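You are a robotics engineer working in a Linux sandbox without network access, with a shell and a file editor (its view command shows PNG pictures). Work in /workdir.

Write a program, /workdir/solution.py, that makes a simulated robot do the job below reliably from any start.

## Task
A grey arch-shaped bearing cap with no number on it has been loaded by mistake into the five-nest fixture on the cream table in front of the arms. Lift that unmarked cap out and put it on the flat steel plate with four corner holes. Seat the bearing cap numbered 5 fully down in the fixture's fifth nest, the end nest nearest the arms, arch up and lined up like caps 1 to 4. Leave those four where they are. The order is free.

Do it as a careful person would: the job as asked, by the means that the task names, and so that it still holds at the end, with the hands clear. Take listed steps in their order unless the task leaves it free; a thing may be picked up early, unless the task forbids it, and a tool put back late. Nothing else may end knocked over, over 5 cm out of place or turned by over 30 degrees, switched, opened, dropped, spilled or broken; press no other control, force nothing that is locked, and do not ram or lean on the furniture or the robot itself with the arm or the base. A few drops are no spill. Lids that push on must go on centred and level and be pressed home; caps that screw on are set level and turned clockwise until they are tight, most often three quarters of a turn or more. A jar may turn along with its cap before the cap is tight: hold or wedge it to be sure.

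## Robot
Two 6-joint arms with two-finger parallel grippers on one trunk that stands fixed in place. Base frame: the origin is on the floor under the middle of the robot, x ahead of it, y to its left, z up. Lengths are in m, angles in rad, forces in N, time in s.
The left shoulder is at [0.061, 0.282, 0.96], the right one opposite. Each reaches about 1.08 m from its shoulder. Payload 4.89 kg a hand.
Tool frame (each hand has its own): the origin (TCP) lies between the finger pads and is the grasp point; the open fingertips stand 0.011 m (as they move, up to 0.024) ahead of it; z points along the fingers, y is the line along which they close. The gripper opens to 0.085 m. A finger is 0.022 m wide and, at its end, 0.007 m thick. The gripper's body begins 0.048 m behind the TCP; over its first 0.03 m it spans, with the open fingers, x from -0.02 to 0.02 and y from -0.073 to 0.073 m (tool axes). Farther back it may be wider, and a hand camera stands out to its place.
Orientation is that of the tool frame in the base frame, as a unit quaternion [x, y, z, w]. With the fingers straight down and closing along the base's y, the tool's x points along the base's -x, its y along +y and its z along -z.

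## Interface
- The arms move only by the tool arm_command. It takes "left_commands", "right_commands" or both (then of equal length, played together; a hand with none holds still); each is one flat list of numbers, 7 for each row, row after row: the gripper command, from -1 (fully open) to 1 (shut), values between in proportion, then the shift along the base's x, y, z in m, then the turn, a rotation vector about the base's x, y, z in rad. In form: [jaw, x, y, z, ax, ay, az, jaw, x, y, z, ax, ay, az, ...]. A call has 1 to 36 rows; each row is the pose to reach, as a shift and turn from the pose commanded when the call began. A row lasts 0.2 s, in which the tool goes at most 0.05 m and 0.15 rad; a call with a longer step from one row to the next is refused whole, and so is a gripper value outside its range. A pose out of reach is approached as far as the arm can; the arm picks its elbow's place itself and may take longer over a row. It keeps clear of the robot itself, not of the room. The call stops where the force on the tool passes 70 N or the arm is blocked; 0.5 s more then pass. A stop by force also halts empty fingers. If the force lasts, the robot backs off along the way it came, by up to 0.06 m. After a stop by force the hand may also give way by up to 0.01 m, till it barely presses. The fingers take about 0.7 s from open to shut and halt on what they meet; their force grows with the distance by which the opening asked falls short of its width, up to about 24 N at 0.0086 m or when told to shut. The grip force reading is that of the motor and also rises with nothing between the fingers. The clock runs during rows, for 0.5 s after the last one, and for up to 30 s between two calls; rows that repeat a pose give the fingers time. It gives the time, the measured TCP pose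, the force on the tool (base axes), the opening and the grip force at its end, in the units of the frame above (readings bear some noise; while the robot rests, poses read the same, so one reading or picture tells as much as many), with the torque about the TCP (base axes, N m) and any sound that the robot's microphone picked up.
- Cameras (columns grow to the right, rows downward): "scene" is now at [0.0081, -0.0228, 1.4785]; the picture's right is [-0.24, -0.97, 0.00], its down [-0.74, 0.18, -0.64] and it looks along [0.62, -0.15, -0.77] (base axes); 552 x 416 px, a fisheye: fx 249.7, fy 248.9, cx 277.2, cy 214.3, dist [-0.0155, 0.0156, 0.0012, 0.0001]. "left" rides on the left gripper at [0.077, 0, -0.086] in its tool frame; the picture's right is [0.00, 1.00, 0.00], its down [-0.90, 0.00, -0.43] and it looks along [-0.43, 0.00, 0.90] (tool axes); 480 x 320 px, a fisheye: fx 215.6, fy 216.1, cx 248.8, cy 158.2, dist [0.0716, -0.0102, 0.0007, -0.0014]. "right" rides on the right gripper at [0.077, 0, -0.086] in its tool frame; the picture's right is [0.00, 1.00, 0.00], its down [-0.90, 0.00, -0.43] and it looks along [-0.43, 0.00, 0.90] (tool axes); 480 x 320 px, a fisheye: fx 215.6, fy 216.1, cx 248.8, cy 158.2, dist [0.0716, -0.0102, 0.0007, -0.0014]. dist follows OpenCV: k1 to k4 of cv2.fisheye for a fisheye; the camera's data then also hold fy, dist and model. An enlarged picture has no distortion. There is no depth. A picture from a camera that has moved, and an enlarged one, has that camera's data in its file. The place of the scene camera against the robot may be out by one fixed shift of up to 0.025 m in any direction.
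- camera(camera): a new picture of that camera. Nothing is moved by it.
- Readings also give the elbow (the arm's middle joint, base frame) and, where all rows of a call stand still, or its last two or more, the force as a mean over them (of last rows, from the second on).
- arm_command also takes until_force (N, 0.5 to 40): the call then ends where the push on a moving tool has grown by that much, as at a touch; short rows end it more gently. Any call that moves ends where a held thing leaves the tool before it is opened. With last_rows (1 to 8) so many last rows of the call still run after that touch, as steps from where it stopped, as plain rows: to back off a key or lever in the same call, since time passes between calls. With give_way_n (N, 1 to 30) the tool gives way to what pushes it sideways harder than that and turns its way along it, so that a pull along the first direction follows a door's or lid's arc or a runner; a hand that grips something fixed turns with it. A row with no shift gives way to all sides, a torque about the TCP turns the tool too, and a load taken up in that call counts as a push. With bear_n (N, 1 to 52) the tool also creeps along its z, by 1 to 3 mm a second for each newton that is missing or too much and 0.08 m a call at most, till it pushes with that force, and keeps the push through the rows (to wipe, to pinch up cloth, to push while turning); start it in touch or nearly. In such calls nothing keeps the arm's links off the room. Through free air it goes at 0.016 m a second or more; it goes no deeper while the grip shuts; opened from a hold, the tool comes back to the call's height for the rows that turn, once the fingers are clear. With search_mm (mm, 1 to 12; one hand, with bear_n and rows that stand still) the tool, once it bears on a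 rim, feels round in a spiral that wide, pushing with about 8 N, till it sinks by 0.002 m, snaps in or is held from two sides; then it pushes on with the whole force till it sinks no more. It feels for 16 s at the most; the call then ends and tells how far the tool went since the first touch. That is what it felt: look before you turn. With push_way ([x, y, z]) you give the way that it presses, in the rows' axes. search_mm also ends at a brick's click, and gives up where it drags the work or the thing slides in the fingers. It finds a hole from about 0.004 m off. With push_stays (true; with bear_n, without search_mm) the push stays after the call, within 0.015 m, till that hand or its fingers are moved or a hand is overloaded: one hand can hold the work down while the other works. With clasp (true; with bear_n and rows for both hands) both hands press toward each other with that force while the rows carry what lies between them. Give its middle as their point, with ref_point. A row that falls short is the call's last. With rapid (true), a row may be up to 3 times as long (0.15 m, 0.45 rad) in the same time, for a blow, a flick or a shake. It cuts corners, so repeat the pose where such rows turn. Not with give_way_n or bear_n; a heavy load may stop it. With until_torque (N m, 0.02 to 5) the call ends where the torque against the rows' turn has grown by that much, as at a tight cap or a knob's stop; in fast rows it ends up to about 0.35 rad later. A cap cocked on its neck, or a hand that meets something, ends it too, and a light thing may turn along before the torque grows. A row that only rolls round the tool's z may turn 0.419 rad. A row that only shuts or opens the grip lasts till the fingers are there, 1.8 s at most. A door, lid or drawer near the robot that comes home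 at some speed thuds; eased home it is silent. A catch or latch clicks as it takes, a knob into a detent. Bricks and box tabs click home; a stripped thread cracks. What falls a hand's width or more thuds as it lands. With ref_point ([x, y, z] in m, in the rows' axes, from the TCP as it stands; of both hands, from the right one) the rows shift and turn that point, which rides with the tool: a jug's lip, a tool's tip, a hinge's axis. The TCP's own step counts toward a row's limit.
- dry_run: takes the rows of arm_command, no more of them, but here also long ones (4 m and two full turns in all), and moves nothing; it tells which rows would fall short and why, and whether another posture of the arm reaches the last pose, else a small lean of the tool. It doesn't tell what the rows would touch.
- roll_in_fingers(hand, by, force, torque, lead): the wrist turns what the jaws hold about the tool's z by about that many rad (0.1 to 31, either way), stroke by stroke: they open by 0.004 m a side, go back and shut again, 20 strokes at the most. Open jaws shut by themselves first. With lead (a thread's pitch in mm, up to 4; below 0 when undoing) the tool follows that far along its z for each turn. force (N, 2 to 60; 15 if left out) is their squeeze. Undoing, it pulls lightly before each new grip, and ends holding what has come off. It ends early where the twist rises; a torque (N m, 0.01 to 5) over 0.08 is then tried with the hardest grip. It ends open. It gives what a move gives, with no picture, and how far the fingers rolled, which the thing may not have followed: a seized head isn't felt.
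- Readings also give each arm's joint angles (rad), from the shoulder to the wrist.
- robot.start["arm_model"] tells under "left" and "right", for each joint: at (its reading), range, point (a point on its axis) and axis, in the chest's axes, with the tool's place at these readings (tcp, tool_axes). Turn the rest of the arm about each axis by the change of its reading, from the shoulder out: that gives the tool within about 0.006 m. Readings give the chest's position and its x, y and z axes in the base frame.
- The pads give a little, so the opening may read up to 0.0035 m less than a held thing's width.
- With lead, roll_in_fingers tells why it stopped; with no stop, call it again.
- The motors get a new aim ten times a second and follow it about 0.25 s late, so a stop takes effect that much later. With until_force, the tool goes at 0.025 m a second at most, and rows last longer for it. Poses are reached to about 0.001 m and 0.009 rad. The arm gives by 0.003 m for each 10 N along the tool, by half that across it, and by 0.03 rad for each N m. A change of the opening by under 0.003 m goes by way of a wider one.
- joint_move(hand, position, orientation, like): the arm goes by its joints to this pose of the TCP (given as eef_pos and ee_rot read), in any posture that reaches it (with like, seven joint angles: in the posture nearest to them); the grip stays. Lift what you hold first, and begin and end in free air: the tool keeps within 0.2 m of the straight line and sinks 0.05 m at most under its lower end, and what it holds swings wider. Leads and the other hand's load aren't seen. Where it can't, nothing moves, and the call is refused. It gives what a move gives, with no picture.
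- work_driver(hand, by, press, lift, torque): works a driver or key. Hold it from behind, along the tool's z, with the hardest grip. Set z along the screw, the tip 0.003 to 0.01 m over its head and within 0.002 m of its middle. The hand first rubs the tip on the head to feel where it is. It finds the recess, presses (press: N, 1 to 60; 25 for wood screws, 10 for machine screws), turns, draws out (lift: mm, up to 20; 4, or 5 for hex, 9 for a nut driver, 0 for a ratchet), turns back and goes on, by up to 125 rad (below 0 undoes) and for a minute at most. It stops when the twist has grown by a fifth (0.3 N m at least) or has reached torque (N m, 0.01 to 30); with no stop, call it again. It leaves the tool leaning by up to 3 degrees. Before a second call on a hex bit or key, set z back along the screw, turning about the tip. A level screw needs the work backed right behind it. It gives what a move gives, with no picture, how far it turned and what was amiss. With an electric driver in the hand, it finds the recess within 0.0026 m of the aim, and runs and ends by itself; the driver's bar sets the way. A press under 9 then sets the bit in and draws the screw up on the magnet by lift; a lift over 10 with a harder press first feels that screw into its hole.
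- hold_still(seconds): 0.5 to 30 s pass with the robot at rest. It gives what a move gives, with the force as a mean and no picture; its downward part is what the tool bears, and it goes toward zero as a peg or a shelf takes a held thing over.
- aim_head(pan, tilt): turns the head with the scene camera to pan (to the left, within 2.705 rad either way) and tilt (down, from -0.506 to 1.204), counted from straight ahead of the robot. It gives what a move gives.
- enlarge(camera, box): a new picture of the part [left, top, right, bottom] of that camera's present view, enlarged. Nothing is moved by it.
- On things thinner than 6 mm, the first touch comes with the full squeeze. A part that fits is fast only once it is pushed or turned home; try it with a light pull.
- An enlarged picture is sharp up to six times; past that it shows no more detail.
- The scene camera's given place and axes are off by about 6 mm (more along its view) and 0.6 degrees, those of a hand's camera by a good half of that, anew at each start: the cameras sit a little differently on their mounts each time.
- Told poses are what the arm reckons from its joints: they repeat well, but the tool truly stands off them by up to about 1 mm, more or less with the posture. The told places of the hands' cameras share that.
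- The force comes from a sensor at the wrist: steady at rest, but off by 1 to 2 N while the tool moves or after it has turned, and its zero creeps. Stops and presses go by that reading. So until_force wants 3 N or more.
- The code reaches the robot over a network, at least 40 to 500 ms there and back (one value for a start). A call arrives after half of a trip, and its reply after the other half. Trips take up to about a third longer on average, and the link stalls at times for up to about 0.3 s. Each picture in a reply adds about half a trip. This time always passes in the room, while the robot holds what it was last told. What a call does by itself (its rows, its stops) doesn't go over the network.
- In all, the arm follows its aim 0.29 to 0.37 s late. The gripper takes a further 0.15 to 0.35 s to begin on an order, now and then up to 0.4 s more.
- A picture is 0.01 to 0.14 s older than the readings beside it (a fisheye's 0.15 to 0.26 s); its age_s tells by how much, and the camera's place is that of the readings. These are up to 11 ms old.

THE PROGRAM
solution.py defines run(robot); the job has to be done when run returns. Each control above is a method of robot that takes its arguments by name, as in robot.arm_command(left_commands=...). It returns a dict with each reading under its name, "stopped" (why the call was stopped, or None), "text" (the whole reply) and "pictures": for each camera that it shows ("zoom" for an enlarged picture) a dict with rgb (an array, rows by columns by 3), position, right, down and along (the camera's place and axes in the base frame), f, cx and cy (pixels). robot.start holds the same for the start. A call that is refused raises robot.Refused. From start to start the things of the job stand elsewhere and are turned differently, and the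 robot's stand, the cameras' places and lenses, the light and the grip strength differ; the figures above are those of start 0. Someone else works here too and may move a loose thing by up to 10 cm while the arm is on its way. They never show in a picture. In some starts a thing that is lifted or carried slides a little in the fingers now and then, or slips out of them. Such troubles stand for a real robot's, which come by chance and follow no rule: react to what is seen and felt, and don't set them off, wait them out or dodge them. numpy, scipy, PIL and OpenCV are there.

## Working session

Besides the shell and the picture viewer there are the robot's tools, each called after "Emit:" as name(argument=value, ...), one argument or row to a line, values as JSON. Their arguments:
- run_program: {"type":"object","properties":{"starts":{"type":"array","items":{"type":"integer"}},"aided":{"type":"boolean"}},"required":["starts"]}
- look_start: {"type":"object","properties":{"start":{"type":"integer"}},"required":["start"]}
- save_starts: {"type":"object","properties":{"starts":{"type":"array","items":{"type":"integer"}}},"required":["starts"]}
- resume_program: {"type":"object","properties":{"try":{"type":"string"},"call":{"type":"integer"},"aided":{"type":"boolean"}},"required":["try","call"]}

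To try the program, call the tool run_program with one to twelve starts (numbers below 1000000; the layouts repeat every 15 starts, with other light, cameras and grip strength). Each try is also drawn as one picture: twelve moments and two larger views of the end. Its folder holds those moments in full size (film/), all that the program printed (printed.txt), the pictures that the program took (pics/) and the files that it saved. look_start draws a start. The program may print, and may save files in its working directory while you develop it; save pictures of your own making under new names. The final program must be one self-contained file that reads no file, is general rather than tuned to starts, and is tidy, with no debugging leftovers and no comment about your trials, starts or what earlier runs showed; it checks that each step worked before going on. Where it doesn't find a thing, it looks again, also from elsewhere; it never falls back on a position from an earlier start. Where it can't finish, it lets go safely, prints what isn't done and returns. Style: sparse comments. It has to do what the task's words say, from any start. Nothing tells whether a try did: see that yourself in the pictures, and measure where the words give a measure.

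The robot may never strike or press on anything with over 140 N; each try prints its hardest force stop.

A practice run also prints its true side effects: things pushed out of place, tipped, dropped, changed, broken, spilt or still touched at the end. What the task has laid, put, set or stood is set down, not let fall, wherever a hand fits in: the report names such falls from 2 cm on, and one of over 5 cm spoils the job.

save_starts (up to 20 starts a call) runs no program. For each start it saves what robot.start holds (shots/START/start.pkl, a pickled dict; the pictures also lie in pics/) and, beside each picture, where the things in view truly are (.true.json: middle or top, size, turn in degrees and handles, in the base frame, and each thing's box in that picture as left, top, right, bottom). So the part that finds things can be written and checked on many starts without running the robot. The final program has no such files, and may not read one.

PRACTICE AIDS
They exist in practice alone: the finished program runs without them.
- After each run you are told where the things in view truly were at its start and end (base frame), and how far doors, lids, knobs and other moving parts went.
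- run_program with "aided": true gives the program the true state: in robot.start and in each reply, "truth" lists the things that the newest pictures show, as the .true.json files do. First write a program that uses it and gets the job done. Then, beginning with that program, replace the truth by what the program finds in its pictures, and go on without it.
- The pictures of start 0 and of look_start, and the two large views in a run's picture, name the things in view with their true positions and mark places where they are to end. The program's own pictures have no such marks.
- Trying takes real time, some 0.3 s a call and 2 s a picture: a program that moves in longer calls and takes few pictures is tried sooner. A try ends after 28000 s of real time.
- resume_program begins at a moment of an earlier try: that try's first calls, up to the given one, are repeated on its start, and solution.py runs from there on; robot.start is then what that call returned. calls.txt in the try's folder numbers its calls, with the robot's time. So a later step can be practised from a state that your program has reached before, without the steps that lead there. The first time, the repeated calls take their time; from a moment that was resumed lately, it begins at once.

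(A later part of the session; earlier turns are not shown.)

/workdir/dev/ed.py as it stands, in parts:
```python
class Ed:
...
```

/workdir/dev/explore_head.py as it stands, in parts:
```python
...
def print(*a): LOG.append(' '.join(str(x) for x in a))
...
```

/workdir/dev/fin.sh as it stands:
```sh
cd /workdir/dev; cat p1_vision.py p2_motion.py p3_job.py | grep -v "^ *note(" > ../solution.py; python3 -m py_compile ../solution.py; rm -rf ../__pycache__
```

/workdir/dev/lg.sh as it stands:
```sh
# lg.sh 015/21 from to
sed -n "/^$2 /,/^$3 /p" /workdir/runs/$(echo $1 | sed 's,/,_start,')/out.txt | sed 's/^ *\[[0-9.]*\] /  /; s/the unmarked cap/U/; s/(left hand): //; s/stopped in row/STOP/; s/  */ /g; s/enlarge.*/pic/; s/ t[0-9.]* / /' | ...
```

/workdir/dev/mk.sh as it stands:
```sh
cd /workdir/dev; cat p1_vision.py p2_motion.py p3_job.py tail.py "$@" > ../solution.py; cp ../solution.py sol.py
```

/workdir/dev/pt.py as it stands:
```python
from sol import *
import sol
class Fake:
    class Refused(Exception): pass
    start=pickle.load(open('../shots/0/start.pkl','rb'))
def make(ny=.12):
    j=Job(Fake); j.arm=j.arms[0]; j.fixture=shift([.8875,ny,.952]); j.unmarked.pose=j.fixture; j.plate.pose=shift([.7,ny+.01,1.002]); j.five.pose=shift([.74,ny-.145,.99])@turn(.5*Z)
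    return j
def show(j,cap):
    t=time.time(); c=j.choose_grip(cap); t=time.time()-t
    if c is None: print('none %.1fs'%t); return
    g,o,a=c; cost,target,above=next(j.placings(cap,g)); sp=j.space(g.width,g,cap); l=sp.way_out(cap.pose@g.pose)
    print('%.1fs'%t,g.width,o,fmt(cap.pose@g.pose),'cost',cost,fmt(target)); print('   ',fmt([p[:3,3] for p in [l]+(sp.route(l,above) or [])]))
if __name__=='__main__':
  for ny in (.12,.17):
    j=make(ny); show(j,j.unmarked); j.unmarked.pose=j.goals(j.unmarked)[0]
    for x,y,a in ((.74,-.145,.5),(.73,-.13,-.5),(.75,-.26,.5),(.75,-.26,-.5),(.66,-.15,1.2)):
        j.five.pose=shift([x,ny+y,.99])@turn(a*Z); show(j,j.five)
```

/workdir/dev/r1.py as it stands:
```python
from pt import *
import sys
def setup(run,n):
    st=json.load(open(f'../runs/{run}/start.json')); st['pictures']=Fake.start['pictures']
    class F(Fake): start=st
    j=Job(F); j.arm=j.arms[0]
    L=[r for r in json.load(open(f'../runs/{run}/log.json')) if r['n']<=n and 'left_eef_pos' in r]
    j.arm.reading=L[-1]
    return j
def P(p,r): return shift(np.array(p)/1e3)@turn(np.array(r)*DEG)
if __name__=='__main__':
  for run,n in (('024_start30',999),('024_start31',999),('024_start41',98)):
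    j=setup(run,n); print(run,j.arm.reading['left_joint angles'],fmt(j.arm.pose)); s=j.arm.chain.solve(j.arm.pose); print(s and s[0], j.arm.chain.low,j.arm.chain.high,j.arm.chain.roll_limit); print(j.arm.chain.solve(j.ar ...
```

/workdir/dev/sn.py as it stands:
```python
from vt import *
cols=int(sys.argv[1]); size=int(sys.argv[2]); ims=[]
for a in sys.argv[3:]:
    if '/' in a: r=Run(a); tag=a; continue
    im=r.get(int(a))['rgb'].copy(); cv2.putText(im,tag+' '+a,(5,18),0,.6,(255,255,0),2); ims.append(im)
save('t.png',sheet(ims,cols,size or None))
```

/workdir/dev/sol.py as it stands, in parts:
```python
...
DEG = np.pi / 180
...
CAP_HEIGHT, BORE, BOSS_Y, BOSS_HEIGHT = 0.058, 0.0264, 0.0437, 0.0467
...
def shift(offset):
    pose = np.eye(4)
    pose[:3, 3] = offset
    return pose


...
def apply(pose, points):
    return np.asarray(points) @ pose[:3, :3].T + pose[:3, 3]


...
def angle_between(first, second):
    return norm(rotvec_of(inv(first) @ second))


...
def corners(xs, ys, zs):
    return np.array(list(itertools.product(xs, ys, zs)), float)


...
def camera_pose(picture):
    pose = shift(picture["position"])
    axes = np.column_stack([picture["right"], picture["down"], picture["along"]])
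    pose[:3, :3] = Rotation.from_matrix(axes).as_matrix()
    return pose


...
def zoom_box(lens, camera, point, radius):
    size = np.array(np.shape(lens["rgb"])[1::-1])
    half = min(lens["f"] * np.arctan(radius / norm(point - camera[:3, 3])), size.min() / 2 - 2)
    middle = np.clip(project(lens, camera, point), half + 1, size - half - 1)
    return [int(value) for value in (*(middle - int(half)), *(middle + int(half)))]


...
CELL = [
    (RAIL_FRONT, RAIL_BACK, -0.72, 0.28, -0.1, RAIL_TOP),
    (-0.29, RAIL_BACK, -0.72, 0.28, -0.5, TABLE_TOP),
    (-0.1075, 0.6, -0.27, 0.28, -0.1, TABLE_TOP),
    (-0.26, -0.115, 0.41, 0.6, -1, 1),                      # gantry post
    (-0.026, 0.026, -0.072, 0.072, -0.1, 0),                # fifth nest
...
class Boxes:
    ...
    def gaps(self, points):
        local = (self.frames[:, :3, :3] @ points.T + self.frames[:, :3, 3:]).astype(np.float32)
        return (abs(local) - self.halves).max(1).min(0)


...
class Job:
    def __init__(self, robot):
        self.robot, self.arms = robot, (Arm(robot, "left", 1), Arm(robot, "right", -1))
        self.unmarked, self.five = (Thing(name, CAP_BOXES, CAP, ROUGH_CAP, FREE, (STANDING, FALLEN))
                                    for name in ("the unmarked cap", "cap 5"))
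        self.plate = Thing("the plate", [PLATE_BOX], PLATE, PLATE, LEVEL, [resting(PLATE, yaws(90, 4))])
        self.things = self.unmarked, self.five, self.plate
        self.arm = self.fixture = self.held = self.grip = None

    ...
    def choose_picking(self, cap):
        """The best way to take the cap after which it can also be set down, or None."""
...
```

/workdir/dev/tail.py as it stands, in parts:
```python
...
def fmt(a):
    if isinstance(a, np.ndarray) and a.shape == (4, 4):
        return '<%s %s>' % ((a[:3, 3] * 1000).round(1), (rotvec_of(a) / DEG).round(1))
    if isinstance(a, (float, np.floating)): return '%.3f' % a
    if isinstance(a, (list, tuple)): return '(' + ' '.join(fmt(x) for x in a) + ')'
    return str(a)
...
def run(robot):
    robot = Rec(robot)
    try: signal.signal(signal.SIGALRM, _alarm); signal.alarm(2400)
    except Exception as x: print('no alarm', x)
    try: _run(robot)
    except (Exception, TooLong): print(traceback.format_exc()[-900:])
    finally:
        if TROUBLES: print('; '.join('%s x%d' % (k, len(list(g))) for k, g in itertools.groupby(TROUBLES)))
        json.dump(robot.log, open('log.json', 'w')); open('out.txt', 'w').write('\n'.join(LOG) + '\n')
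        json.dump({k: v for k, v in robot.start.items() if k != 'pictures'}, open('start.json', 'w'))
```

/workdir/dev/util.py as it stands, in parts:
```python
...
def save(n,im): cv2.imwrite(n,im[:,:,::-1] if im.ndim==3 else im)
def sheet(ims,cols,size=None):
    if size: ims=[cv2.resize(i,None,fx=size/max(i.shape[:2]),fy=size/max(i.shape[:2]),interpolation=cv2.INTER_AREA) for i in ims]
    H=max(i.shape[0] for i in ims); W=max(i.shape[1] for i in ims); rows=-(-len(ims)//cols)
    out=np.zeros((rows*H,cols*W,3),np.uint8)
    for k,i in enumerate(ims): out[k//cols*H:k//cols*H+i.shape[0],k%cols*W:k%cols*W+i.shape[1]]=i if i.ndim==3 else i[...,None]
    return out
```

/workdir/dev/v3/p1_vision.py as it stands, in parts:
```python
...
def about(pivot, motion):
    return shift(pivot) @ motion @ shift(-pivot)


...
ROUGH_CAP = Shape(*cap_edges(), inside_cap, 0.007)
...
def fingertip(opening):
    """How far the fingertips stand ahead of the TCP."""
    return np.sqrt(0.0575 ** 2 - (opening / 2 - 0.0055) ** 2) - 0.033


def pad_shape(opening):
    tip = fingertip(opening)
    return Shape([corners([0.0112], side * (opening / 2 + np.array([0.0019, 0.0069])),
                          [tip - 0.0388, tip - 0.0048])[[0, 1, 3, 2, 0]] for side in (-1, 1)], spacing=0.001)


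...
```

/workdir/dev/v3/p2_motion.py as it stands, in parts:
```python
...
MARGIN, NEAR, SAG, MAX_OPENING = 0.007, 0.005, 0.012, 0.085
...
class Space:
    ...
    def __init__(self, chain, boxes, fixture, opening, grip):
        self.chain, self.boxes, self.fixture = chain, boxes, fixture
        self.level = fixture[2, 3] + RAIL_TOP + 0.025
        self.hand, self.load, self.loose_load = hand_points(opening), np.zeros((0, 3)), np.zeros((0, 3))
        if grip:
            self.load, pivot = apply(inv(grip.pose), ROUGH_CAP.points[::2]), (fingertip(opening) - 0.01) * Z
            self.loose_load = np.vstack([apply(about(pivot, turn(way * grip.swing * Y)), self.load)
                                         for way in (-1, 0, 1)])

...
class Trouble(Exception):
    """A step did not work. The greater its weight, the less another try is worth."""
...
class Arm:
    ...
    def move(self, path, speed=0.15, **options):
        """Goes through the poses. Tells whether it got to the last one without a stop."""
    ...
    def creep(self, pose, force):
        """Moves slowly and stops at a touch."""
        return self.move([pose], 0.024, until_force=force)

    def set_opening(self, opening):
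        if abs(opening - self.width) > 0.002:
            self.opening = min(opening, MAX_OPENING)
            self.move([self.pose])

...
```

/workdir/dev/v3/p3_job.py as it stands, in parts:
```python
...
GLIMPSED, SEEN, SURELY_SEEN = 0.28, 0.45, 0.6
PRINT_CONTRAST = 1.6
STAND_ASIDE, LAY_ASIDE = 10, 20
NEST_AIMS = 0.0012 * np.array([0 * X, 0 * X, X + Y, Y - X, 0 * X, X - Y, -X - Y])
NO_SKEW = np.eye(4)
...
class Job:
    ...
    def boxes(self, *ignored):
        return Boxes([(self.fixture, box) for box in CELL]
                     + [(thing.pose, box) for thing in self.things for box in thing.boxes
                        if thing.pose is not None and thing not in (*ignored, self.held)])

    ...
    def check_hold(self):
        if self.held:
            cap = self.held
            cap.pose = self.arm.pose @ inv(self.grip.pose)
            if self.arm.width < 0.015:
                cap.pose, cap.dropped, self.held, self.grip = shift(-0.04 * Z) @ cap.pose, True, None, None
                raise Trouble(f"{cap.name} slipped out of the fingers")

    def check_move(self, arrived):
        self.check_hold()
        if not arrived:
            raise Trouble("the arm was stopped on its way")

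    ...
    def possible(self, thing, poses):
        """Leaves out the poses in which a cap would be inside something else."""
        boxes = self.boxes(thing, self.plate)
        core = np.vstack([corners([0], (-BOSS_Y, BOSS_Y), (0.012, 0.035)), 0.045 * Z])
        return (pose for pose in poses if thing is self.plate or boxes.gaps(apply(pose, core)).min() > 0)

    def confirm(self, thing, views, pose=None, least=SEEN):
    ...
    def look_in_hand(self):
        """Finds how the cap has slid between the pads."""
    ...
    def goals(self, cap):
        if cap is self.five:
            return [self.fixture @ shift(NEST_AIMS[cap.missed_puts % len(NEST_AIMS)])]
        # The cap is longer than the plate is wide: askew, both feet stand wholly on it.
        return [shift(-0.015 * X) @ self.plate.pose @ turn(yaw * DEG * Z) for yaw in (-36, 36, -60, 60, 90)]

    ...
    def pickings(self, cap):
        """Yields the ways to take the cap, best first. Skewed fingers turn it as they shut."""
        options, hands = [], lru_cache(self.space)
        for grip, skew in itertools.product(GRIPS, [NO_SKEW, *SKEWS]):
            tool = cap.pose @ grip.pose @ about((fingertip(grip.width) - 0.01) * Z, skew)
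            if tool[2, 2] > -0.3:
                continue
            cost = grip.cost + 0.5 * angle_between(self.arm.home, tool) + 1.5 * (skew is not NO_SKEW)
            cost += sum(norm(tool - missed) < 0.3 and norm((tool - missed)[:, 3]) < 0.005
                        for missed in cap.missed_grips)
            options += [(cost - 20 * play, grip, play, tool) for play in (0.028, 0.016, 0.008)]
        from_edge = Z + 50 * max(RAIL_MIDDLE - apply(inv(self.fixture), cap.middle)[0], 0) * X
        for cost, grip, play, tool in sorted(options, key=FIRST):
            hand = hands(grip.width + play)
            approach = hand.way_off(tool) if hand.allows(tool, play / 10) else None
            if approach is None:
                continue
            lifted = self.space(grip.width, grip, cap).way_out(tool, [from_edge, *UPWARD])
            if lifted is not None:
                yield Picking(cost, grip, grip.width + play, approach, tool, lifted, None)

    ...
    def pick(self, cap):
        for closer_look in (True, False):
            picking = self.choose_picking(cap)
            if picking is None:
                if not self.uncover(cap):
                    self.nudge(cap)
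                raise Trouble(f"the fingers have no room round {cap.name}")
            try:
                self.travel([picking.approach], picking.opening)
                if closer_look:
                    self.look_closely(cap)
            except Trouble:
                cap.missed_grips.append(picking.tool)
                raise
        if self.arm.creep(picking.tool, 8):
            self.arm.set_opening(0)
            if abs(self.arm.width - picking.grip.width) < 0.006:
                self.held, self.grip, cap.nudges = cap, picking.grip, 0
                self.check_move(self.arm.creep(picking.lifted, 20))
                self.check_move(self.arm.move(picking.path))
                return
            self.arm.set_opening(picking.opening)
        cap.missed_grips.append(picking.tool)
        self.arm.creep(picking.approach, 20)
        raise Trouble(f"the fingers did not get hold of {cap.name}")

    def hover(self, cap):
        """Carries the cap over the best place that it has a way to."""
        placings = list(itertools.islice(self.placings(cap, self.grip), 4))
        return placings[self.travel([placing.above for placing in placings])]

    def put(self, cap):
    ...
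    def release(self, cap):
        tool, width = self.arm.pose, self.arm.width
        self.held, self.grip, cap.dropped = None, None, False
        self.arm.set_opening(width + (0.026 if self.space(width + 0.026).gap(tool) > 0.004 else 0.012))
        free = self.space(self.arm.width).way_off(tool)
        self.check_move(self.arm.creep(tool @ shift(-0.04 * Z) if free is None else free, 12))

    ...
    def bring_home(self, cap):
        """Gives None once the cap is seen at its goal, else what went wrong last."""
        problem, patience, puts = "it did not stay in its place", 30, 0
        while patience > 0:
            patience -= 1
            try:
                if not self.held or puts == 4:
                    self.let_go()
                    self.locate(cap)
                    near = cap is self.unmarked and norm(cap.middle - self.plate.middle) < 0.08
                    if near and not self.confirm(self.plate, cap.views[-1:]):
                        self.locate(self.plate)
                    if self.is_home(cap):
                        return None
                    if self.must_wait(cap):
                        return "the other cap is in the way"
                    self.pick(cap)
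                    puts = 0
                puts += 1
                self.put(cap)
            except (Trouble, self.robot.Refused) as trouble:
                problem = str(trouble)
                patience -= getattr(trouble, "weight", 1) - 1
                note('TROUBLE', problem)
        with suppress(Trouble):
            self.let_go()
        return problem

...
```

```bash
cd /workdir/dev; sed -n 478,580p ../runs/026_start31/out.txt | sed 's/^ *\[[0-9.]*\] /  /; s/the unmarked cap/U/; s/(left hand): //; s/stopped in row/STOP/; s/  */ /g; s/enlarge.*/pic/; s/ t[0-9.]* / /' | cut -c1-100 | grep -v "home?"
```

```text
302 pic
 confirm cap 5 (0.122) <[ 791.1 161.6 1000.3] [ 9. 125.9 40.1]>
303 rows 5 at [0.7912, 0.2024, 1.1529] F [1.5, 0.1, 1.8] w 0.0853 
304 pic
 confirm the plate (0.698) <[ 675.6 177.5 1003.9] [0. 0. 0.2]>
 search cap 5 45 0.256 <[769.1 23.1 892.9] [-22.6 0.2 -0.2]>
 search cap 5 1872 0.673 <[801.5 139.9 958.3] [ -1.2 103.8 -0.9]>
305 rows 5 at [0.8101, 0.1722, 1.0519] F [1.1, 0.3, 1.8] w 0.0853 
306 pic
 confirm cap 5 (0.653 0.541) <[801.2 140.2 958.9] [ -0.7 104.1 -0.1]>
 grip 24.507 (0.032 <[-14.5 40.5 2.1] [ 0. 91. 0.]> 0.060)
307 rows 2 at [0.8102, 0.1725, 1.052] F [2.3, 0.6, 2.1] w 0.0601 
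308 rows 15 at [0.809, 0.1813, 1.017] F [7.3, -0.5, 2.2] w 0.0601 
309 pic
 confirm cap 5 (0.624 0.587 0.635) <[801.1 140.3 957.8] [ -1.5 103.9 -1.1]>
 grip 24.505 (0.032 <[-14.5 40.5 2.1] [ 0. 91. 0.]> 0.060)
310 rows 2 at [0.809, 0.1824, 1.0176] F [7.0, -1.1, 1.8] w 0.0601 
311 rows 11 8 at [0.8064, 0.1815, 0.9706] F [-0.1, 0.0, 0.3] w 0.0601 
312 rows 2 at [0.8056, 0.1813, 0.971] F [-5.3, 2.7, 0.9] w 0.0291 
313 rows 13 20 at [0.8069, 0.1807, 1.0255] F [0.5, 0.3, -6.1] w 0.0291 
314 rows 10 at [0.6781, 0.0703, 1.0646] F [0.0, 0.4, -5.4] w 0.0291 
315 rows 2 at [0.678, 0.0705, 1.0645] F [0.0, 0.4, -5.6] w 0.0291 
316 pic
 in hand 0.671 <[ 0.4 -1. 1.4] [-0.2 2.8 -0. ]>
317 rows 3 20 at [0.6778, 0.071, 1.072] F [-0.1, -0.5, -6.3] w 0.0291 
318 rows 2 at [0.6757, 0.0712, 1.0695] F [-0.2, -0.3, -6.3] w 0.0291 
319 rows 14 10 at [0.676, 0.0721, 1.0182] F [0.8, 0.2, -4.5] w 0.0291 STOP 14 the force on the tool 
 touch True 20.155 <[2.4 0.4 0.3] [-0.1 -0.2 -0.6]>
320 rows 2 at [0.676, 0.0722, 1.0183] F [1.0, -0.1, 0.2] w 0.0555 
321 rows 11 12 at [0.6761, 0.0717, 1.0623] F [-0.6, -0.7, 0.1] w 0.0555 
322 rows 16 at [0.7236, 0.0637, 1.1052] F [-6.6, 1.6, -2.1] w 0.0555 
323 rows 2 at [0.7236, 0.0636, 1.1052] F [-6.7, 1.2, -2.4] w 0.0853 
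324 pic
 confirm cap 5 (0.642) <[ 677.5 30.3 1004.8] [-0.2 90.3 0.5]>
 grip 13.353 (0.033 <[-13.9 0. 41. ] [-69.3 69.3 -69.3]> 0.061)
325 rows 2 at [0.7236, 0.0636, 1.1052] F [-6.8, 1.4, -1.8] w 0.0611 
326 rows 5 at [0.7198, 0.0299, 1.0624] F [-6.9, 1.4, -2.3] w 0.0611 
327 pic
 confirm cap 5 (0.603 0.625) <[ 677.3 29.9 1003.2] [-1.2 90. -0.5]>
 grip 13.340 (0.033 <[-13.9 0. 41. ] [-69.3 69.3 -69.3]> 0.061)
328 rows 2 at [0.7176, 0.031, 1.0609] F [-7.4, 0.6, -1.7] w 0.0611 
329 rows 11 8 at [0.7187, 0.0305, 1.0171] F [-0.7, 0.5, -0.7] w 0.0611 
330 rows 2 at [0.7186, 0.0306, 1.0173] F [1.5, 1.5, -0.2] w 0.0313 
331 rows 7 20 at [0.718, 0.0302, 1.0447] F [-0.3, 0.1, -6.3] w 0.0313 
332 rows 17 at [0.6521, 0.0301, 1.0513] F [2.7, -1.3, 0.6] w 0.0313 
333 rows 2 at [0.6513, 0.0301, 1.0513] F [2.5, -0.3, -0.2] w 0.0313 
334 pic
 in hand 0.247 <[-4.2 -1.8 3.1] [ 0. 0. -1.5]>
335 rows 2 at [0.6522, 0.03, 1.0501] F [2.9, -0.8, -0.2] w 0.0313 
336 rows 8 10 at [0.6507, 0.0295, 1.0325] F [0.4, -0.8, -2.9] w 0.0313 STOP 7 the force on the tool 
 touch True 11.142 <[-0.8 -0.5 1.5] [ 0.3 -0.2 -0.3]>
337 rows 2 at [0.651, 0.0301, 1.0328] F [0.4, -0.3, 0.4] w 0.0437 
338 rows 11 12 at [0.6072, 0.0305, 1.0319] F [-0.3, -0.4, -0.5] w 0.0437 
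339 rows 16 at [0.6836, 0.0625, 1.1224] F [-3.5, 0.6, -6.0] w 0.0437 
340 rows 2 at [0.6836, 0.0626, 1.1221] F [-3.1, 1.3, -5.6] w 0.0849 
341 pic
 confirm cap 5 (0.833) <[666.8 30.2 989.1] [ 0. -0.3 0.4]>
342 rows 2 at [0.6855, 0.0624, 1.12] F [-3.2, 1.4, -5.9] w 0.0849 
343 pic
 confirm cap 5 (0.841) <[667. 30.2 989.1] [ 0. -0.5 0.4]>
 grip -0.495 (0.024 <[ 0. 2.4 50. ] [ 111.6 -111.6 27.8]> 0.052)
344 rows 2 at [0.6855, 0.0623, 1.1199] F [-3.5, 1.5, -5.6] w 0.0521 
345 rows 3 at [0.6667, 0.0372, 1.0832] F [-2.3, 1.5, -4.5] w 0.0521 
346 pic
 confirm cap 5 (0.847 0.727) <[667. 30.5 989.5] [ 0.2 -0.4 0.4]>
 grip -0.496 (0.024 <[ 0. 2.4 50. ] [ 111.6 -111.6 27.8]> 0.052)
347 rows 2 at [0.6666, 0.038, 1.0832] F [-2.7, 0.6, -4.9] w 0.0521 
348 rows 11 8 at [0.667, 0.0328, 1.0395] F [0.0, 0.7, 0.7] w 0.0521 
349 rows 2 at [0.6669, 0.0328, 1.0395] F [-0.3, 0.3, 0.4] w 0.0239 
350 rows 12 20 at [0.7112, 0.0331, 1.0679] F [-1.8, 0.4, 0.4] w 0.0239 
351 rows 13 at [0.8874, 0.1715, 1.0484] F [0.2, 0.1, -5.9] w 0.0239 
352 rows 5 at [0.8409, 0.1715, 1.0459] F [1.9, 0.1, -0.7] w 0.0000 STOP 4 the held thing left the to
 DROP (-0.077 -0.002 0.040 0.120 -3.747)
353 rows 3 at [0.823, 0.2003, 1.0883] F [0.6, -0.6, -0.1] w 0.0000 
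354 rows 2 at [0.823, 0.2002, 1.0884] F [0.4, 0.1, 0.0] w 0.0853 
355 pic
 confirm cap 5 (0.212) <[843.3 170.9 969.8] [ 19.4 -12.4 2.1]>
356 rows 4 at [0.8149, 0.2017, 1.1526] F [0.2, -0.1, 0.5] w 0.0853 
357 pic
 search cap 5 45 0.852 <[778.8 178. 927.6] [ 0.6 3.1 -1.4]>
 confirm cap 5 (0.852) <[778.8 178. 927.6] [ 0.6 3.1 -1.4]>
 grip inf None
 nudge (0 -0.044 0.049) 0 <[0. 0. 0.] [-127.3 127.3 -0. ]> [ 0.026 -0.0039 0. ]
358 rows 2 at [0.815, 0.2016, 1.1527] F [0.7, -0.2, 0.2] w 0.0000 
359 rows 6 at [0.7805, 0.1342, 1.0369] F [-0.4, -0.2, -1.0] w 0.0000 
360 rows 11 5 at [0.7808, 0.1337, 1.0021] F [-0.5, 0.2, 1.0] w 0.0000 STOP 11 the force on the tool 
361 rows 8 at [0.8079, 0.1314, 1.0027] F [2.0, 3.5, 7.8] w 0.0000 
362 rows 9 20 at [0.8051, 0.1278, 1.0323] F [0.3, -0.2, 0.1] w 0.0000 
 TROUBLE the fingers have no room round cap 5
363 rows 5 at [0.8016, 0.2107, 1.0595] F [1.1, 0.2, -0.1] w 0.0000 
364 rows 2 at [0.8015, 0.2108, 1.0597] F [1.2, 0.1, 0.0] w 0.0853 
365 pic
 confirm cap 5 (0.231) <[745. 164.1 789.9] [22. 11.5 -2.4]>
366 rows 5 at [0.807, 0.2099, 1.1515] F [0.7, 0.5, 0.8] w 0.0853 
367 pic
 confirm U (0.227) <[ 721.6 173.3 1050.7] [ 19.1 -26.4 -49.7]>
 confirm the plate (0.339) <[668.8 195.3 995.1] [ 0. 0. -15.5]>
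 search cap 5 45 0.315 <[767.9 104.5 921.3] [ 6.3 7.9 -0.8]>
 search cap 5 1872 0.629 <[805. 176.6 952.5] [-10.6 85.2 1.2]>
```

```bash
cd /workdir/dev; python3 sn.py 4 330 026/31 304 309 324 341 346 355 357 367
```

```text
(no output)
```

View /workdir/dev/t.png

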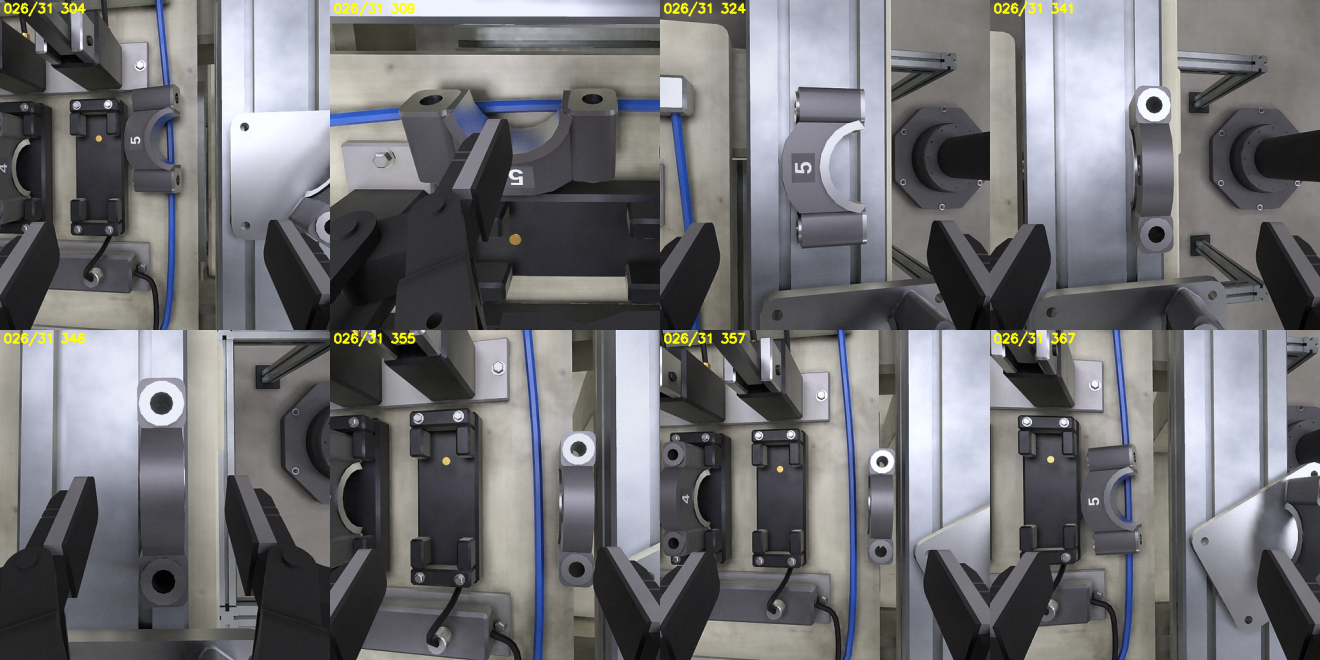

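```bash
cd /workdir/dev; grep -n "confirm the unmarked\|uncover" ../runs/026_start31/out.txt | sed 's/  */ /g' | cut -c1-130 | head -14; grep -A6 uncover ../runs/026_start31/out.txt | cut -c1-100; grep -n "^35[0-2]" ../runs/026_start31/calls.txt | cut -c1-300; cat > r5.py <<'E'
from r1 import *
j=setup('026_start31',346); j.fixture=shift([.8872,.1701,.952]); j.plate.pose=shift([.6756,.1775,1.0039]); j.five.pose=P([667,30.5,989.5],[.2,-.4,.4])
for ux in (.66,.655):
  j.unmarked.pose=P([ux*1e3,178,1001],[0,0,-36])
  c=j.choose_picking(j.five)
  print(' '.join(','.join('%d'%v for v in (p@inv(c.grip.pose))[:3,3]*1e3)+'/%d'%(angle_between(c.lifted,p)/DEG) for p in [c.lifted]+c.path))
E
python3 r5.py
```

```text
16: [14.6] confirm the unmarked cap (0.804) <[887.1 169.5 951.8] [ 0.1 0.6 -0.1]>
23: [19.6] confirm the unmarked cap (0.797) <[886.9 169.8 952. ] [ 0. 0.7 -0.1]>
29: [20.8] confirm the unmarked cap (0.766 0.716) <[886.8 169.9 952.5] [-0.1 0.5 -0.1]>
48: [23.0] confirm the unmarked cap (0.815) <[ 685.6 177. 1000.6] [ -0.9 -0. -36. ]>
74: [28.0] confirm the unmarked cap (0.774) <[ 686.9 177.5 1001.9] [ 0.3 -1.7 -36.5]>
359: [196.5] confirm the unmarked cap (0.222) <[666.5 185.5 987.1] [ 12.8 17.9 -35.8]>
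367: [199.3] uncover 0.016 0
393: [201.6] confirm the unmarked cap (0.699) <[ 663.1 175.5 1001.6] [ 0.1 -0.8 -35.7]>
440: [307.0] confirm the unmarked cap (0.772) <[ 662. 175.6 1000.7] [ -0.1 -0.5 -35.4]>
461: [319.0] confirm the unmarked cap (0.763) <[ 662.1 175.4 1000.9] [ -0.1 -0.5 -35.3]>
577: [447.4] confirm the unmarked cap (0.227) <[ 721.6 173.3 1050.7] [ 19.1 -26.4 -49.7]>
632: [522.3] confirm the unmarked cap (0.147) <[ 676.5 181.2 1000.7] [ 10.9 -13.6 -41.8]>
654: [595.7] confirm the unmarked cap (0.196) <[660.7 177.3 992.2] [-13. -3.3 -24.2]>
679: [672.3] confirm the unmarked cap (0.146) <[ 675.2 181.9 1002.2] [ 9.5 -10.4 -40.2]>
   [199.3] uncover 0.016 0
238 t597.7 rows 2  at [0.7974, 0.2003, 1.0577] F [0.0, 0.2, -1.3] w 0.0000 
239 t599.7 rows 6  at [0.7907, 0.1794, 1.0427] F [-0.5, 0.5, -1.7] w 0.0000 
240 t602.0 rows 7 5 at [0.7896, 0.1793, 1.0178] F [-0.3, -0.6, 0.7] w 0.0000 
241 t604.4 rows 8 30 at [0.761, 0.1791, 1.0195] F [8.4, 0.4, 2.2] w 0.0000 
242 t607.1 rows 9 20 at [0.7887, 0.1793, 1.0412] F [-1.1, -0.5, -0.8] w 0.0000 
   [199.3] TROUBLE the fingers have no room round cap 5
350:350 1043.8 s arm_command
351:351 1047.3 s arm_command
352:352 1048.7 s arm_command
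711,30,1016/0 711,30,1030/0 739,170,1030/0 828,170,1030/0 887,170,999/0
711,30,1016/0 711,30,1030/0 739,170,1030/0 828,170,1030/0 887,170,999/0
```

```bash
cd /workdir/dev; cat > d2.py <<'E'


def _run(robot):
    robot.camera(camera='left')
    lens = robot.camera(camera="scene")["pictures"]["scene"]
    robot.enlarge(camera="scene", box=zoom_box(lens, camera_pose(lens), np.array([.72, .12, 1.02]), 0.2))
    for dy, dx, dz in ((0, 0, .014), (.05, .01, 0), (.045, .009, 0), (.045, .009, 0), (0, .045, 0)):
        r = robot.arm_command(left_commands=[1., dx / 2, dy / 2, dz / 2, 0, 0, 0, 1., dx, dy, dz, 0, 0, 0]); print(r['left_eef_pos'], r['left_force'], r['left_ft_torque'], r['left_width'], r['stopped'])
        robot.camera(camera='left')
        robot.enlarge(camera="scene", box=zoom_box(lens, camera_pose(lens), np.array([.72, .12, 1.02]), 0.2))
E
sh mk.sh d2.py
```

```text
(no output)
```

Emit:
resume_program(
  try="026_start31",
  call=350,
)

```text
start 31: the program ran to its end; ended at 1053 s after 18 calls; force stops 0; side effects: cell cap5 is still touched; picture: runs/027_start31/film.png
truly, at the start (base frame, m): unmarked bearing cap middle [0.887, 0.17, 0.981], turned 180.0 degrees; steel end plate middle [0.7, 0.18, 0.996], turned 180.0 degrees; bearing cap middle [0.732, 0.042, 1.019], turned 2.0 degrees; fifth gantry nest top [0.888, 0.17, 0.952], turned 180.0 degrees
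truly, at the end (base frame, m): unmarked bearing cap middle [0.662, 0.176, 1.031], turned 144.0 degrees; steel end plate middle [0.675, 0.178, 0.996], turned -180.0 degrees; bearing cap middle [0.783, 0.168, 1.032], turned 0.0 degrees; fifth gantry nest top [0.888, 0.17, 0.952], turned 180.0 degrees; fifth air clamp middle [0.888, 0.06, 1.086], turned to 95.0 degrees (shut 0.0, open 95.0); bearing cap middle [0.981, 0.17, 0.981], turned 180.0 degrees; fourth air clamp middle [0.981, 0.06, 1.086], turned to 95.0 degrees (shut 0.0, open 95.0); bearing cap middle [1.074, 0.17, 0.981], turned 180.0 degrees; third air clamp middle [1.074, 0.06, 1.086], turned to 95.0 degrees (shut 0.0, open 95.0); bearing cap middle [1.167, 0.17, 0.981], turned 180.0 degrees
truly, parts that move: fifth air clamp turns from 0 (shut) to 95 (open) degrees: 95 at the start, 95 to 95 on the way, 95 at the end; fourth air clamp turns from 0 (shut) to 95 (open) degrees: 95 at the start, 95 to 95 on the way, 95 at the end; third air clamp turns from 0 (shut) to 95 (open) degrees: 95 at the start, 95 to 95 on the way, 95 at the end; second air clamp turns from 0 (shut) to 95 (open) degrees: 95 at the start, 95 to 95 on the way, 95 at the end; first air clamp turns from 0 (shut) to 95 (open) degrees: 95 at the start, 95 to 95 on the way, 95 at the end
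[0.7113, 0.0327, 1.0801] [0.1, 0.2, -6.3] [-0.03, 0.01, -0.02] 0.0239 None
[0.7208, 0.0822, 1.0808] [0.4, 0.0, -6.3] [0.01, 0.04, -0.04] 0.0239 None
[0.7299, 0.1275, 1.08] [-0.2, -0.4, -5.9] [0.1, -0.05, -0.01] 0.0239 None
[0.739, 0.1727, 1.0807] [0.5, 0.4, -6.4] [-0.04, 0.05, -0.05] 0.0239 None
[0.7839, 0.173, 1.0806] [0.6, 0.1, -6.1] [-0.01, 0.09, -0.05] 0.0239 None
```

```bash
cd /workdir/dev; sh fin.sh; ls ../runs | tail -2; ls ../runs/027*/pics | grep png | tail -20
```

```text
026_start41
027_start31
399_left.png
400_scene.png
401_zoom.png
403_left.png
404_zoom.png
406_left.png
407_zoom.png
409_left.png
410_zoom.png
412_left.png
413_zoom.png
415_left.png
416_zoom.png
```

```bash
cd /workdir/dev; python3 - <<'E'
from util import *
ims=[cv2.imread(f'../runs/027_start31/pics/{n}_left.png')[:,:,::-1] for n in (399,403,406,409,412,415)]
save('t.png',sheet(ims,3,440))
E
```

```text
(no output)
```

View /workdir/dev/t.png

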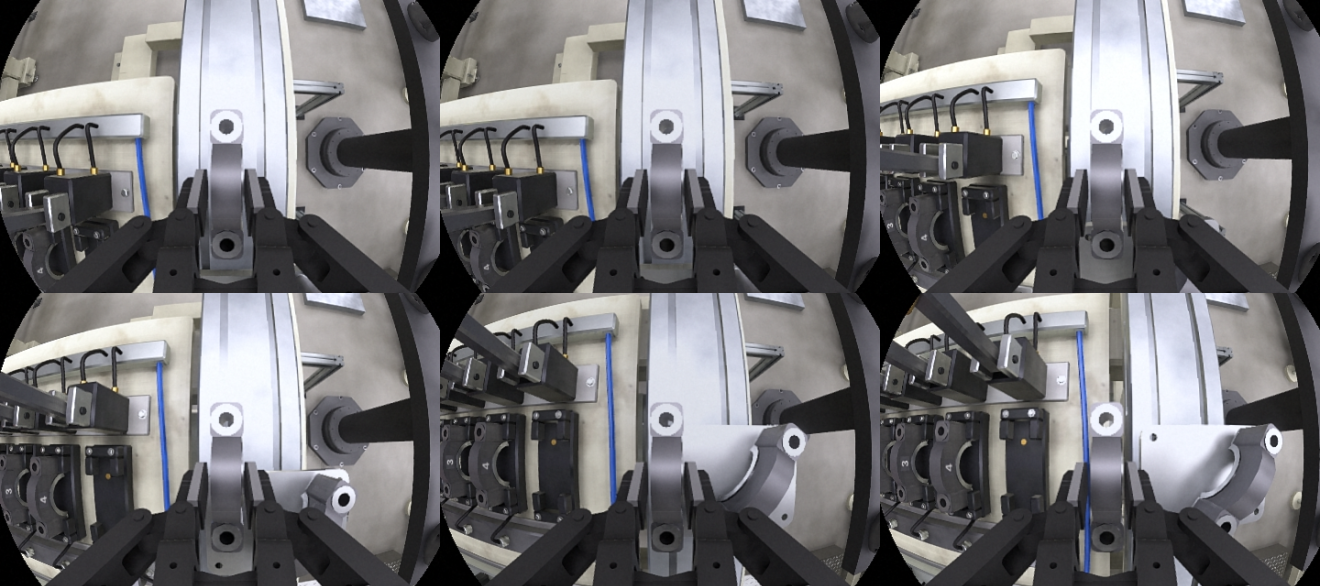

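```bash
cd /workdir/dev; cat > r6.py <<'E'
from r1 import *
F=shift([.8872,.1701,.952]); core = np.vstack([corners([0], (-BOSS_Y, BOSS_Y), (0.012, 0.035)), 0.045 * Z])
for p in (P([833.4,47.1,963.2],[35.2,-100.4,57.4]),P([834,47.5,966.9],[37.8,-100.8,55.4])):
    print(apply(inv(F)@p,core)*1e3)
    for b in CELL:
        g=Boxes([(F,b)]).gaps(apply(p,core)).min()
        if g<.006: print(b,g)
E
sh mk.sh; sh fin.sh; python3 r6.py; python3 sn.py 2 450 026/31 404 433
```

```text
[[ -26.0421 -156.3428   24.2939]
 [ -37.6225 -175.8162   20.3339]
 [ -93.6417 -109.9773   -6.026 ]
 [-105.2221 -129.4507   -9.986 ]
 [ -76.4572 -161.1002    3.4523]]
(-0.03, 0.45, -0.2, -0.088, -0.1, 0.075) -0.0039578825
[[ -24.8095 -156.1096   26.0702]
 [ -36.229  -175.5444   21.5004]
 [ -93.5066 -109.3702   -1.0387]
 [-104.9261 -128.8049   -5.6085]
 [ -75.5426 -160.6246    5.959 ]]
(-0.03, 0.45, -0.2, -0.088, -0.1, 0.075) -0.0051905215
```

View /workdir/dev/t.png

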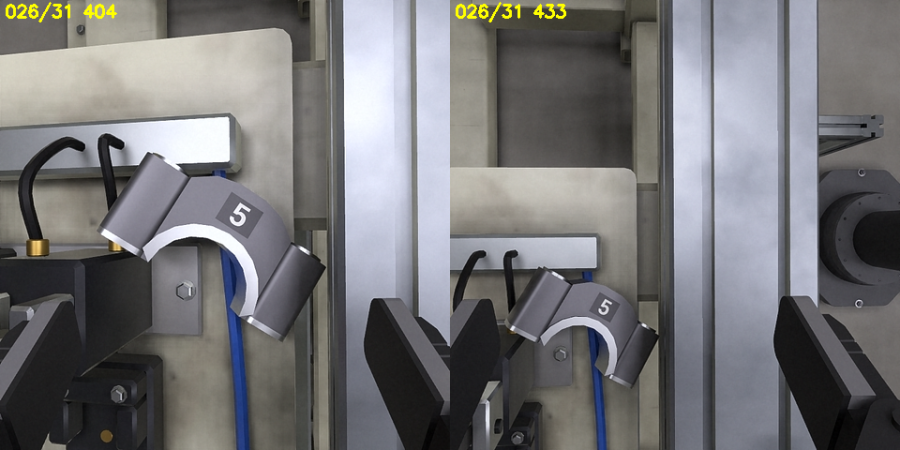

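```bash
cd /workdir/dev; python3 - <<'E'
from ed import Ed
e=Ed('p3_job.py')
e('''        return (pose for pose in poses if thing is self.plate or boxes.gaps(apply(pose, core)).min() > 0)
''','''        return (pose for pose in poses if thing is self.plate or sum(boxes.gaps(apply(pose, core)) < 0) < 2)
''')
e('''                self.held, self.grip, cap.nudges = cap, picking.grip, 0
                self.check_move(self.arm.creep(picking.lifted, 20))
                self.check_move(self.arm.move(picking.path))
''','''                self.lift(cap, picking)
                self.check_move(self.arm.move(picking.path))
''')
e('''    def hover(self, cap):''','''    def lift(self, cap, picking):
        """Lifts the gripped cap, and sets it back if it has slid too far to be carried."""
        self.held, self.grip, cap.nudges = cap, picking.grip, 0
        self.check_move(self.arm.creep(picking.lifted, 20))
        self.look_in_hand()
        if norm(apply(self.grip.pose - picking.grip.pose, pinch(self.grip.width))) > SAG:
            self.arm.creep(picking.tool, 10)
            self.check_hold()
            self.release(cap)
            raise Trouble(f"{cap.name} slid in the fingers")

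    def hover(self, cap):''')
e('''about((fingertip(grip.width) - 0.01) * Z, skew)''','''about(pinch(grip.width), skew)''')
e('''        problem, patience, puts = "it did not stay in its place", 30, 0
        while patience > 0:
            patience -= 1
            try:
                if not self.held or puts == 4:
''','''        problem, effort, picked_at = "it did not stay in its place", 0, 0
        while effort < PATIENCE:
            try:
                if not self.held or effort >= picked_at + PUTS_PER_GRIP:
''')
e('''                    self.pick(cap)
                    puts = 0
                puts += 1
                self.put(cap)
''','''                    picked_at = effort
                    self.pick(cap)
                self.put(cap)
                effort += 1
''')
e('''                patience -= getattr(trouble, "weight", 1) - 1
''','''                effort += getattr(trouble, "weight", 1)
''')
e('''PRINT_CONTRAST = 1.6
''','''PRINT_CONTRAST = 1.6
PATIENCE, PUTS_PER_GRIP = 30, 4
''')
e=Ed('p2_motion.py')
e('''            self.load, pivot = apply(inv(grip.pose), ROUGH_CAP.points[::2]), (fingertip(opening) - 0.01) * Z
''','''            self.load, pivot = apply(inv(grip.pose), ROUGH_CAP.points[::2]), pinch(opening)
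''')
e=Ed('p1_vision.py')
e('''def pad_shape(opening):''','''def pinch(opening):
    """The point of the tool about which a held cap pivots."""
    return (fingertip(opening) - 0.01) * Z


def pad_shape(opening):''')
E
sed -i 's/signal.alarm(2400)/signal.alarm(1500)/' tail.py
cat > sl.py <<'E'


_lift = Job.lift
def lift(self, cap, picking, done=[]):
    if cap not in done:
        done.append(cap); dz = (.026, .016)[len(done) % 2]
        self.arm.set_opening(.04); self.arm.move([shift(dz * Z) @ picking.tool]); self.arm.set_opening(0)
    _lift(self, cap, picking)
Job.lift = lift
E
sh mk.sh sl.py; python3 -m py_compile ../solution.py; rm -rf ../__pycache__; cat > r7.py <<'E'
from r1 import *
j=make(.17); j.unmarked.pose=j.goals(j.unmarked)[0]; j.five.pose=P([833.4,47.1,963.2],[35.2,-100.4,57.4])
print(len(list(j.possible(j.five,[j.five.pose]))))
t=time.time(); c=j.choose_picking(j.five); print(time.time()-t,c and fmt(c.grip))
E
timeout 400 python3 r7.py
```

```text
1
4.146263122558594 None
```

Emit:
run_program(
  starts=[45,50],
)

```text
start 45: the program ran to its end; ended at 267 s after 133 calls; force stops 0; side effects: none; picture: runs/028_start45/film.png
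truly, at the start (base frame, m): unmarked bearing cap middle [0.887, 0.17, 0.981], turned 180.0 degrees; steel end plate middle [0.7, 0.18, 0.996], turned 180.0 degrees; bearing cap middle [0.732, 0.029, 1.019], turned -28.0 degrees; fifth gantry nest top [0.888, 0.17, 0.952], turned 180.0 degrees
truly, at the end (base frame, m): unmarked bearing cap middle [0.685, 0.179, 1.031], turned 144.0 degrees; steel end plate middle [0.7, 0.18, 0.996], turned 180.0 degrees; bearing cap middle [0.887, 0.17, 0.981], turned 0.0 degrees; fifth gantry nest top [0.888, 0.17, 0.952], turned 180.0 degrees
truly, parts that move: fifth air clamp turns from 0 (shut) to 95 (open) degrees: 95 at the start, 95 to 95 on the way, 95 at the end; fourth air clamp turns from 0 (shut) to 95 (open) degrees: 95 at the start, 95 to 95 on the way, 95 at the end; third air clamp turns from 0 (shut) to 95 (open) degrees: 95 at the start, 95 to 95 on the way, 95 at the end; second air clamp turns from 0 (shut) to 95 (open) degrees: 95 at the start, 95 to 95 on the way, 95 at the end
the unmarked cap slid in the fingers x1; the unmarked cap slipped out of the fingers x1; the arm was stopped on its way x1; cap 5 slid in the fingers x1; cap 5 slipped out of the fingers x1; cap 5 slid in the fingers x1

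start 50: the program ran to its end; ended at 195 s after 96 calls; force stops 0; side effects: none; picture: runs/028_start50/film.png
truly, at the start (base frame, m): unmarked bearing cap middle [0.887, 0.12, 0.981], turned 180.0 degrees; steel end plate middle [0.7, 0.13, 0.996], turned 180.0 degrees; bearing cap middle [0.731, -0.036, 1.019], turned 163.0 degrees; fifth gantry nest top [0.888, 0.12, 0.952], turned 180.0 degrees
truly, at the end (base frame, m): unmarked bearing cap middle [0.683, 0.129, 1.031], turned 144.0 degrees; steel end plate middle [0.7, 0.13, 0.996], turned 180.0 degrees; bearing cap middle [0.887, 0.119, 0.981], turned 180.0 degrees; fifth gantry nest top [0.888, 0.12, 0.952], turned 180.0 degrees
truly, parts that move: fifth air clamp turns from 0 (shut) to 95 (open) degrees: 95 at the start, 95 to 95 on the way, 95 at the end; fourth air clamp turns from 0 (shut) to 95 (open) degrees: 95 at the start, 95 to 95 on the way, 95 at the end; third air clamp turns from 0 (shut) to 95 (open) degrees: 95 at the start, 95 to 95 on the way, 95 at the end; second air clamp turns from 0 (shut) to 95 (open) degrees: 95 at the start, 95 to 95 on the way, 95 at the end
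the unmarked cap slid in the fingers x1; cap 5 slid in the fingers x1
```

```bash
cd /workdir/dev; sh fin.sh; sh lg.sh 028/45 17 80 | grep -v "^[0-9]* pic" | grep -B1 -A4 "in hand" | head -50
```

```text
24 rows 8 20 at [0.887, 0.1722, 1.05] F [-0.4, 0.1, -6.2] w 0.0240 
 in hand 0.785 <[ 0.3 -0.1 -14.6] [-0.9 0.1 -0.1]>
26 rows 12 10 at [0.8864, 0.171, 1.0179] F [-0.4, 0.3, -2.5] w 0.0240 STOP 10 the force on the tool changed by as m
28 rows 11 12 at [0.8862, 0.1766, 1.0616] F [0.0, 0.1, -0.6] w 0.0496 
 TROUBLE U slid in the fingers
29 rows 3 at [0.8676, 0.2009, 1.0834] F [0.0, 0.1, 0.3] w 0.0496 
--
50 rows 11 20 at [0.8876, 0.1715, 1.0492] F [-0.1, 0.1, -6.8] w 0.0240 
 in hand 0.774 <[ 0.1 -1.8 2. ] [-0.9 0. -0. ]>
52 rows 13 at [0.6859, 0.1808, 1.0838] F [0.4, -0.4, -7.3] w 0.0240 
 in hand 0.761 <[ 0.4 1.6 -0.4] [ 1.3 -0.1 -0. ]>
 confirm the plate (0.681) <[ 699.9 179. 1005. ] [ 0. 0. -0.1]>
56 rows 9 10 at [0.6862, 0.1808, 1.051] F [0.1, -0.6, -6.0] w 0.0240 STOP 9 the force on the tool changed by as muc
 touch True 0.007 <[ 0.5 -0.9 -2.5] [-0.2 -0.1 -0.2]>
58 rows 11 12 at [0.689, 0.1853, 1.0944] F [0.1, -0.1, -0.2] w 0.0496 
--
73 rows 2 20 at [0.7323, 0.0305, 1.0666] F [-0.3, 0.4, -2.8] w 0.0240 
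 in hand 0.843 <[ 0. 0.3 -26.2] [ 0.3 0. -0. ]>
75 rows 7 10 at [0.7329, 0.0301, 1.0664] F [0.1, 0.0, 0.0] w 0.0240 STOP 3 the force on the tool changed by as much
77 rows 11 12 at [0.7353, 0.0342, 1.11] F [0.1, -0.4, 0.4] w 0.0496 
 TROUBLE cap 5 slid in the fingers
78 rows 6 at [0.7513, 0.0601, 1.1206] F [-0.3, -0.7, 0.8] w 0.0496 
```

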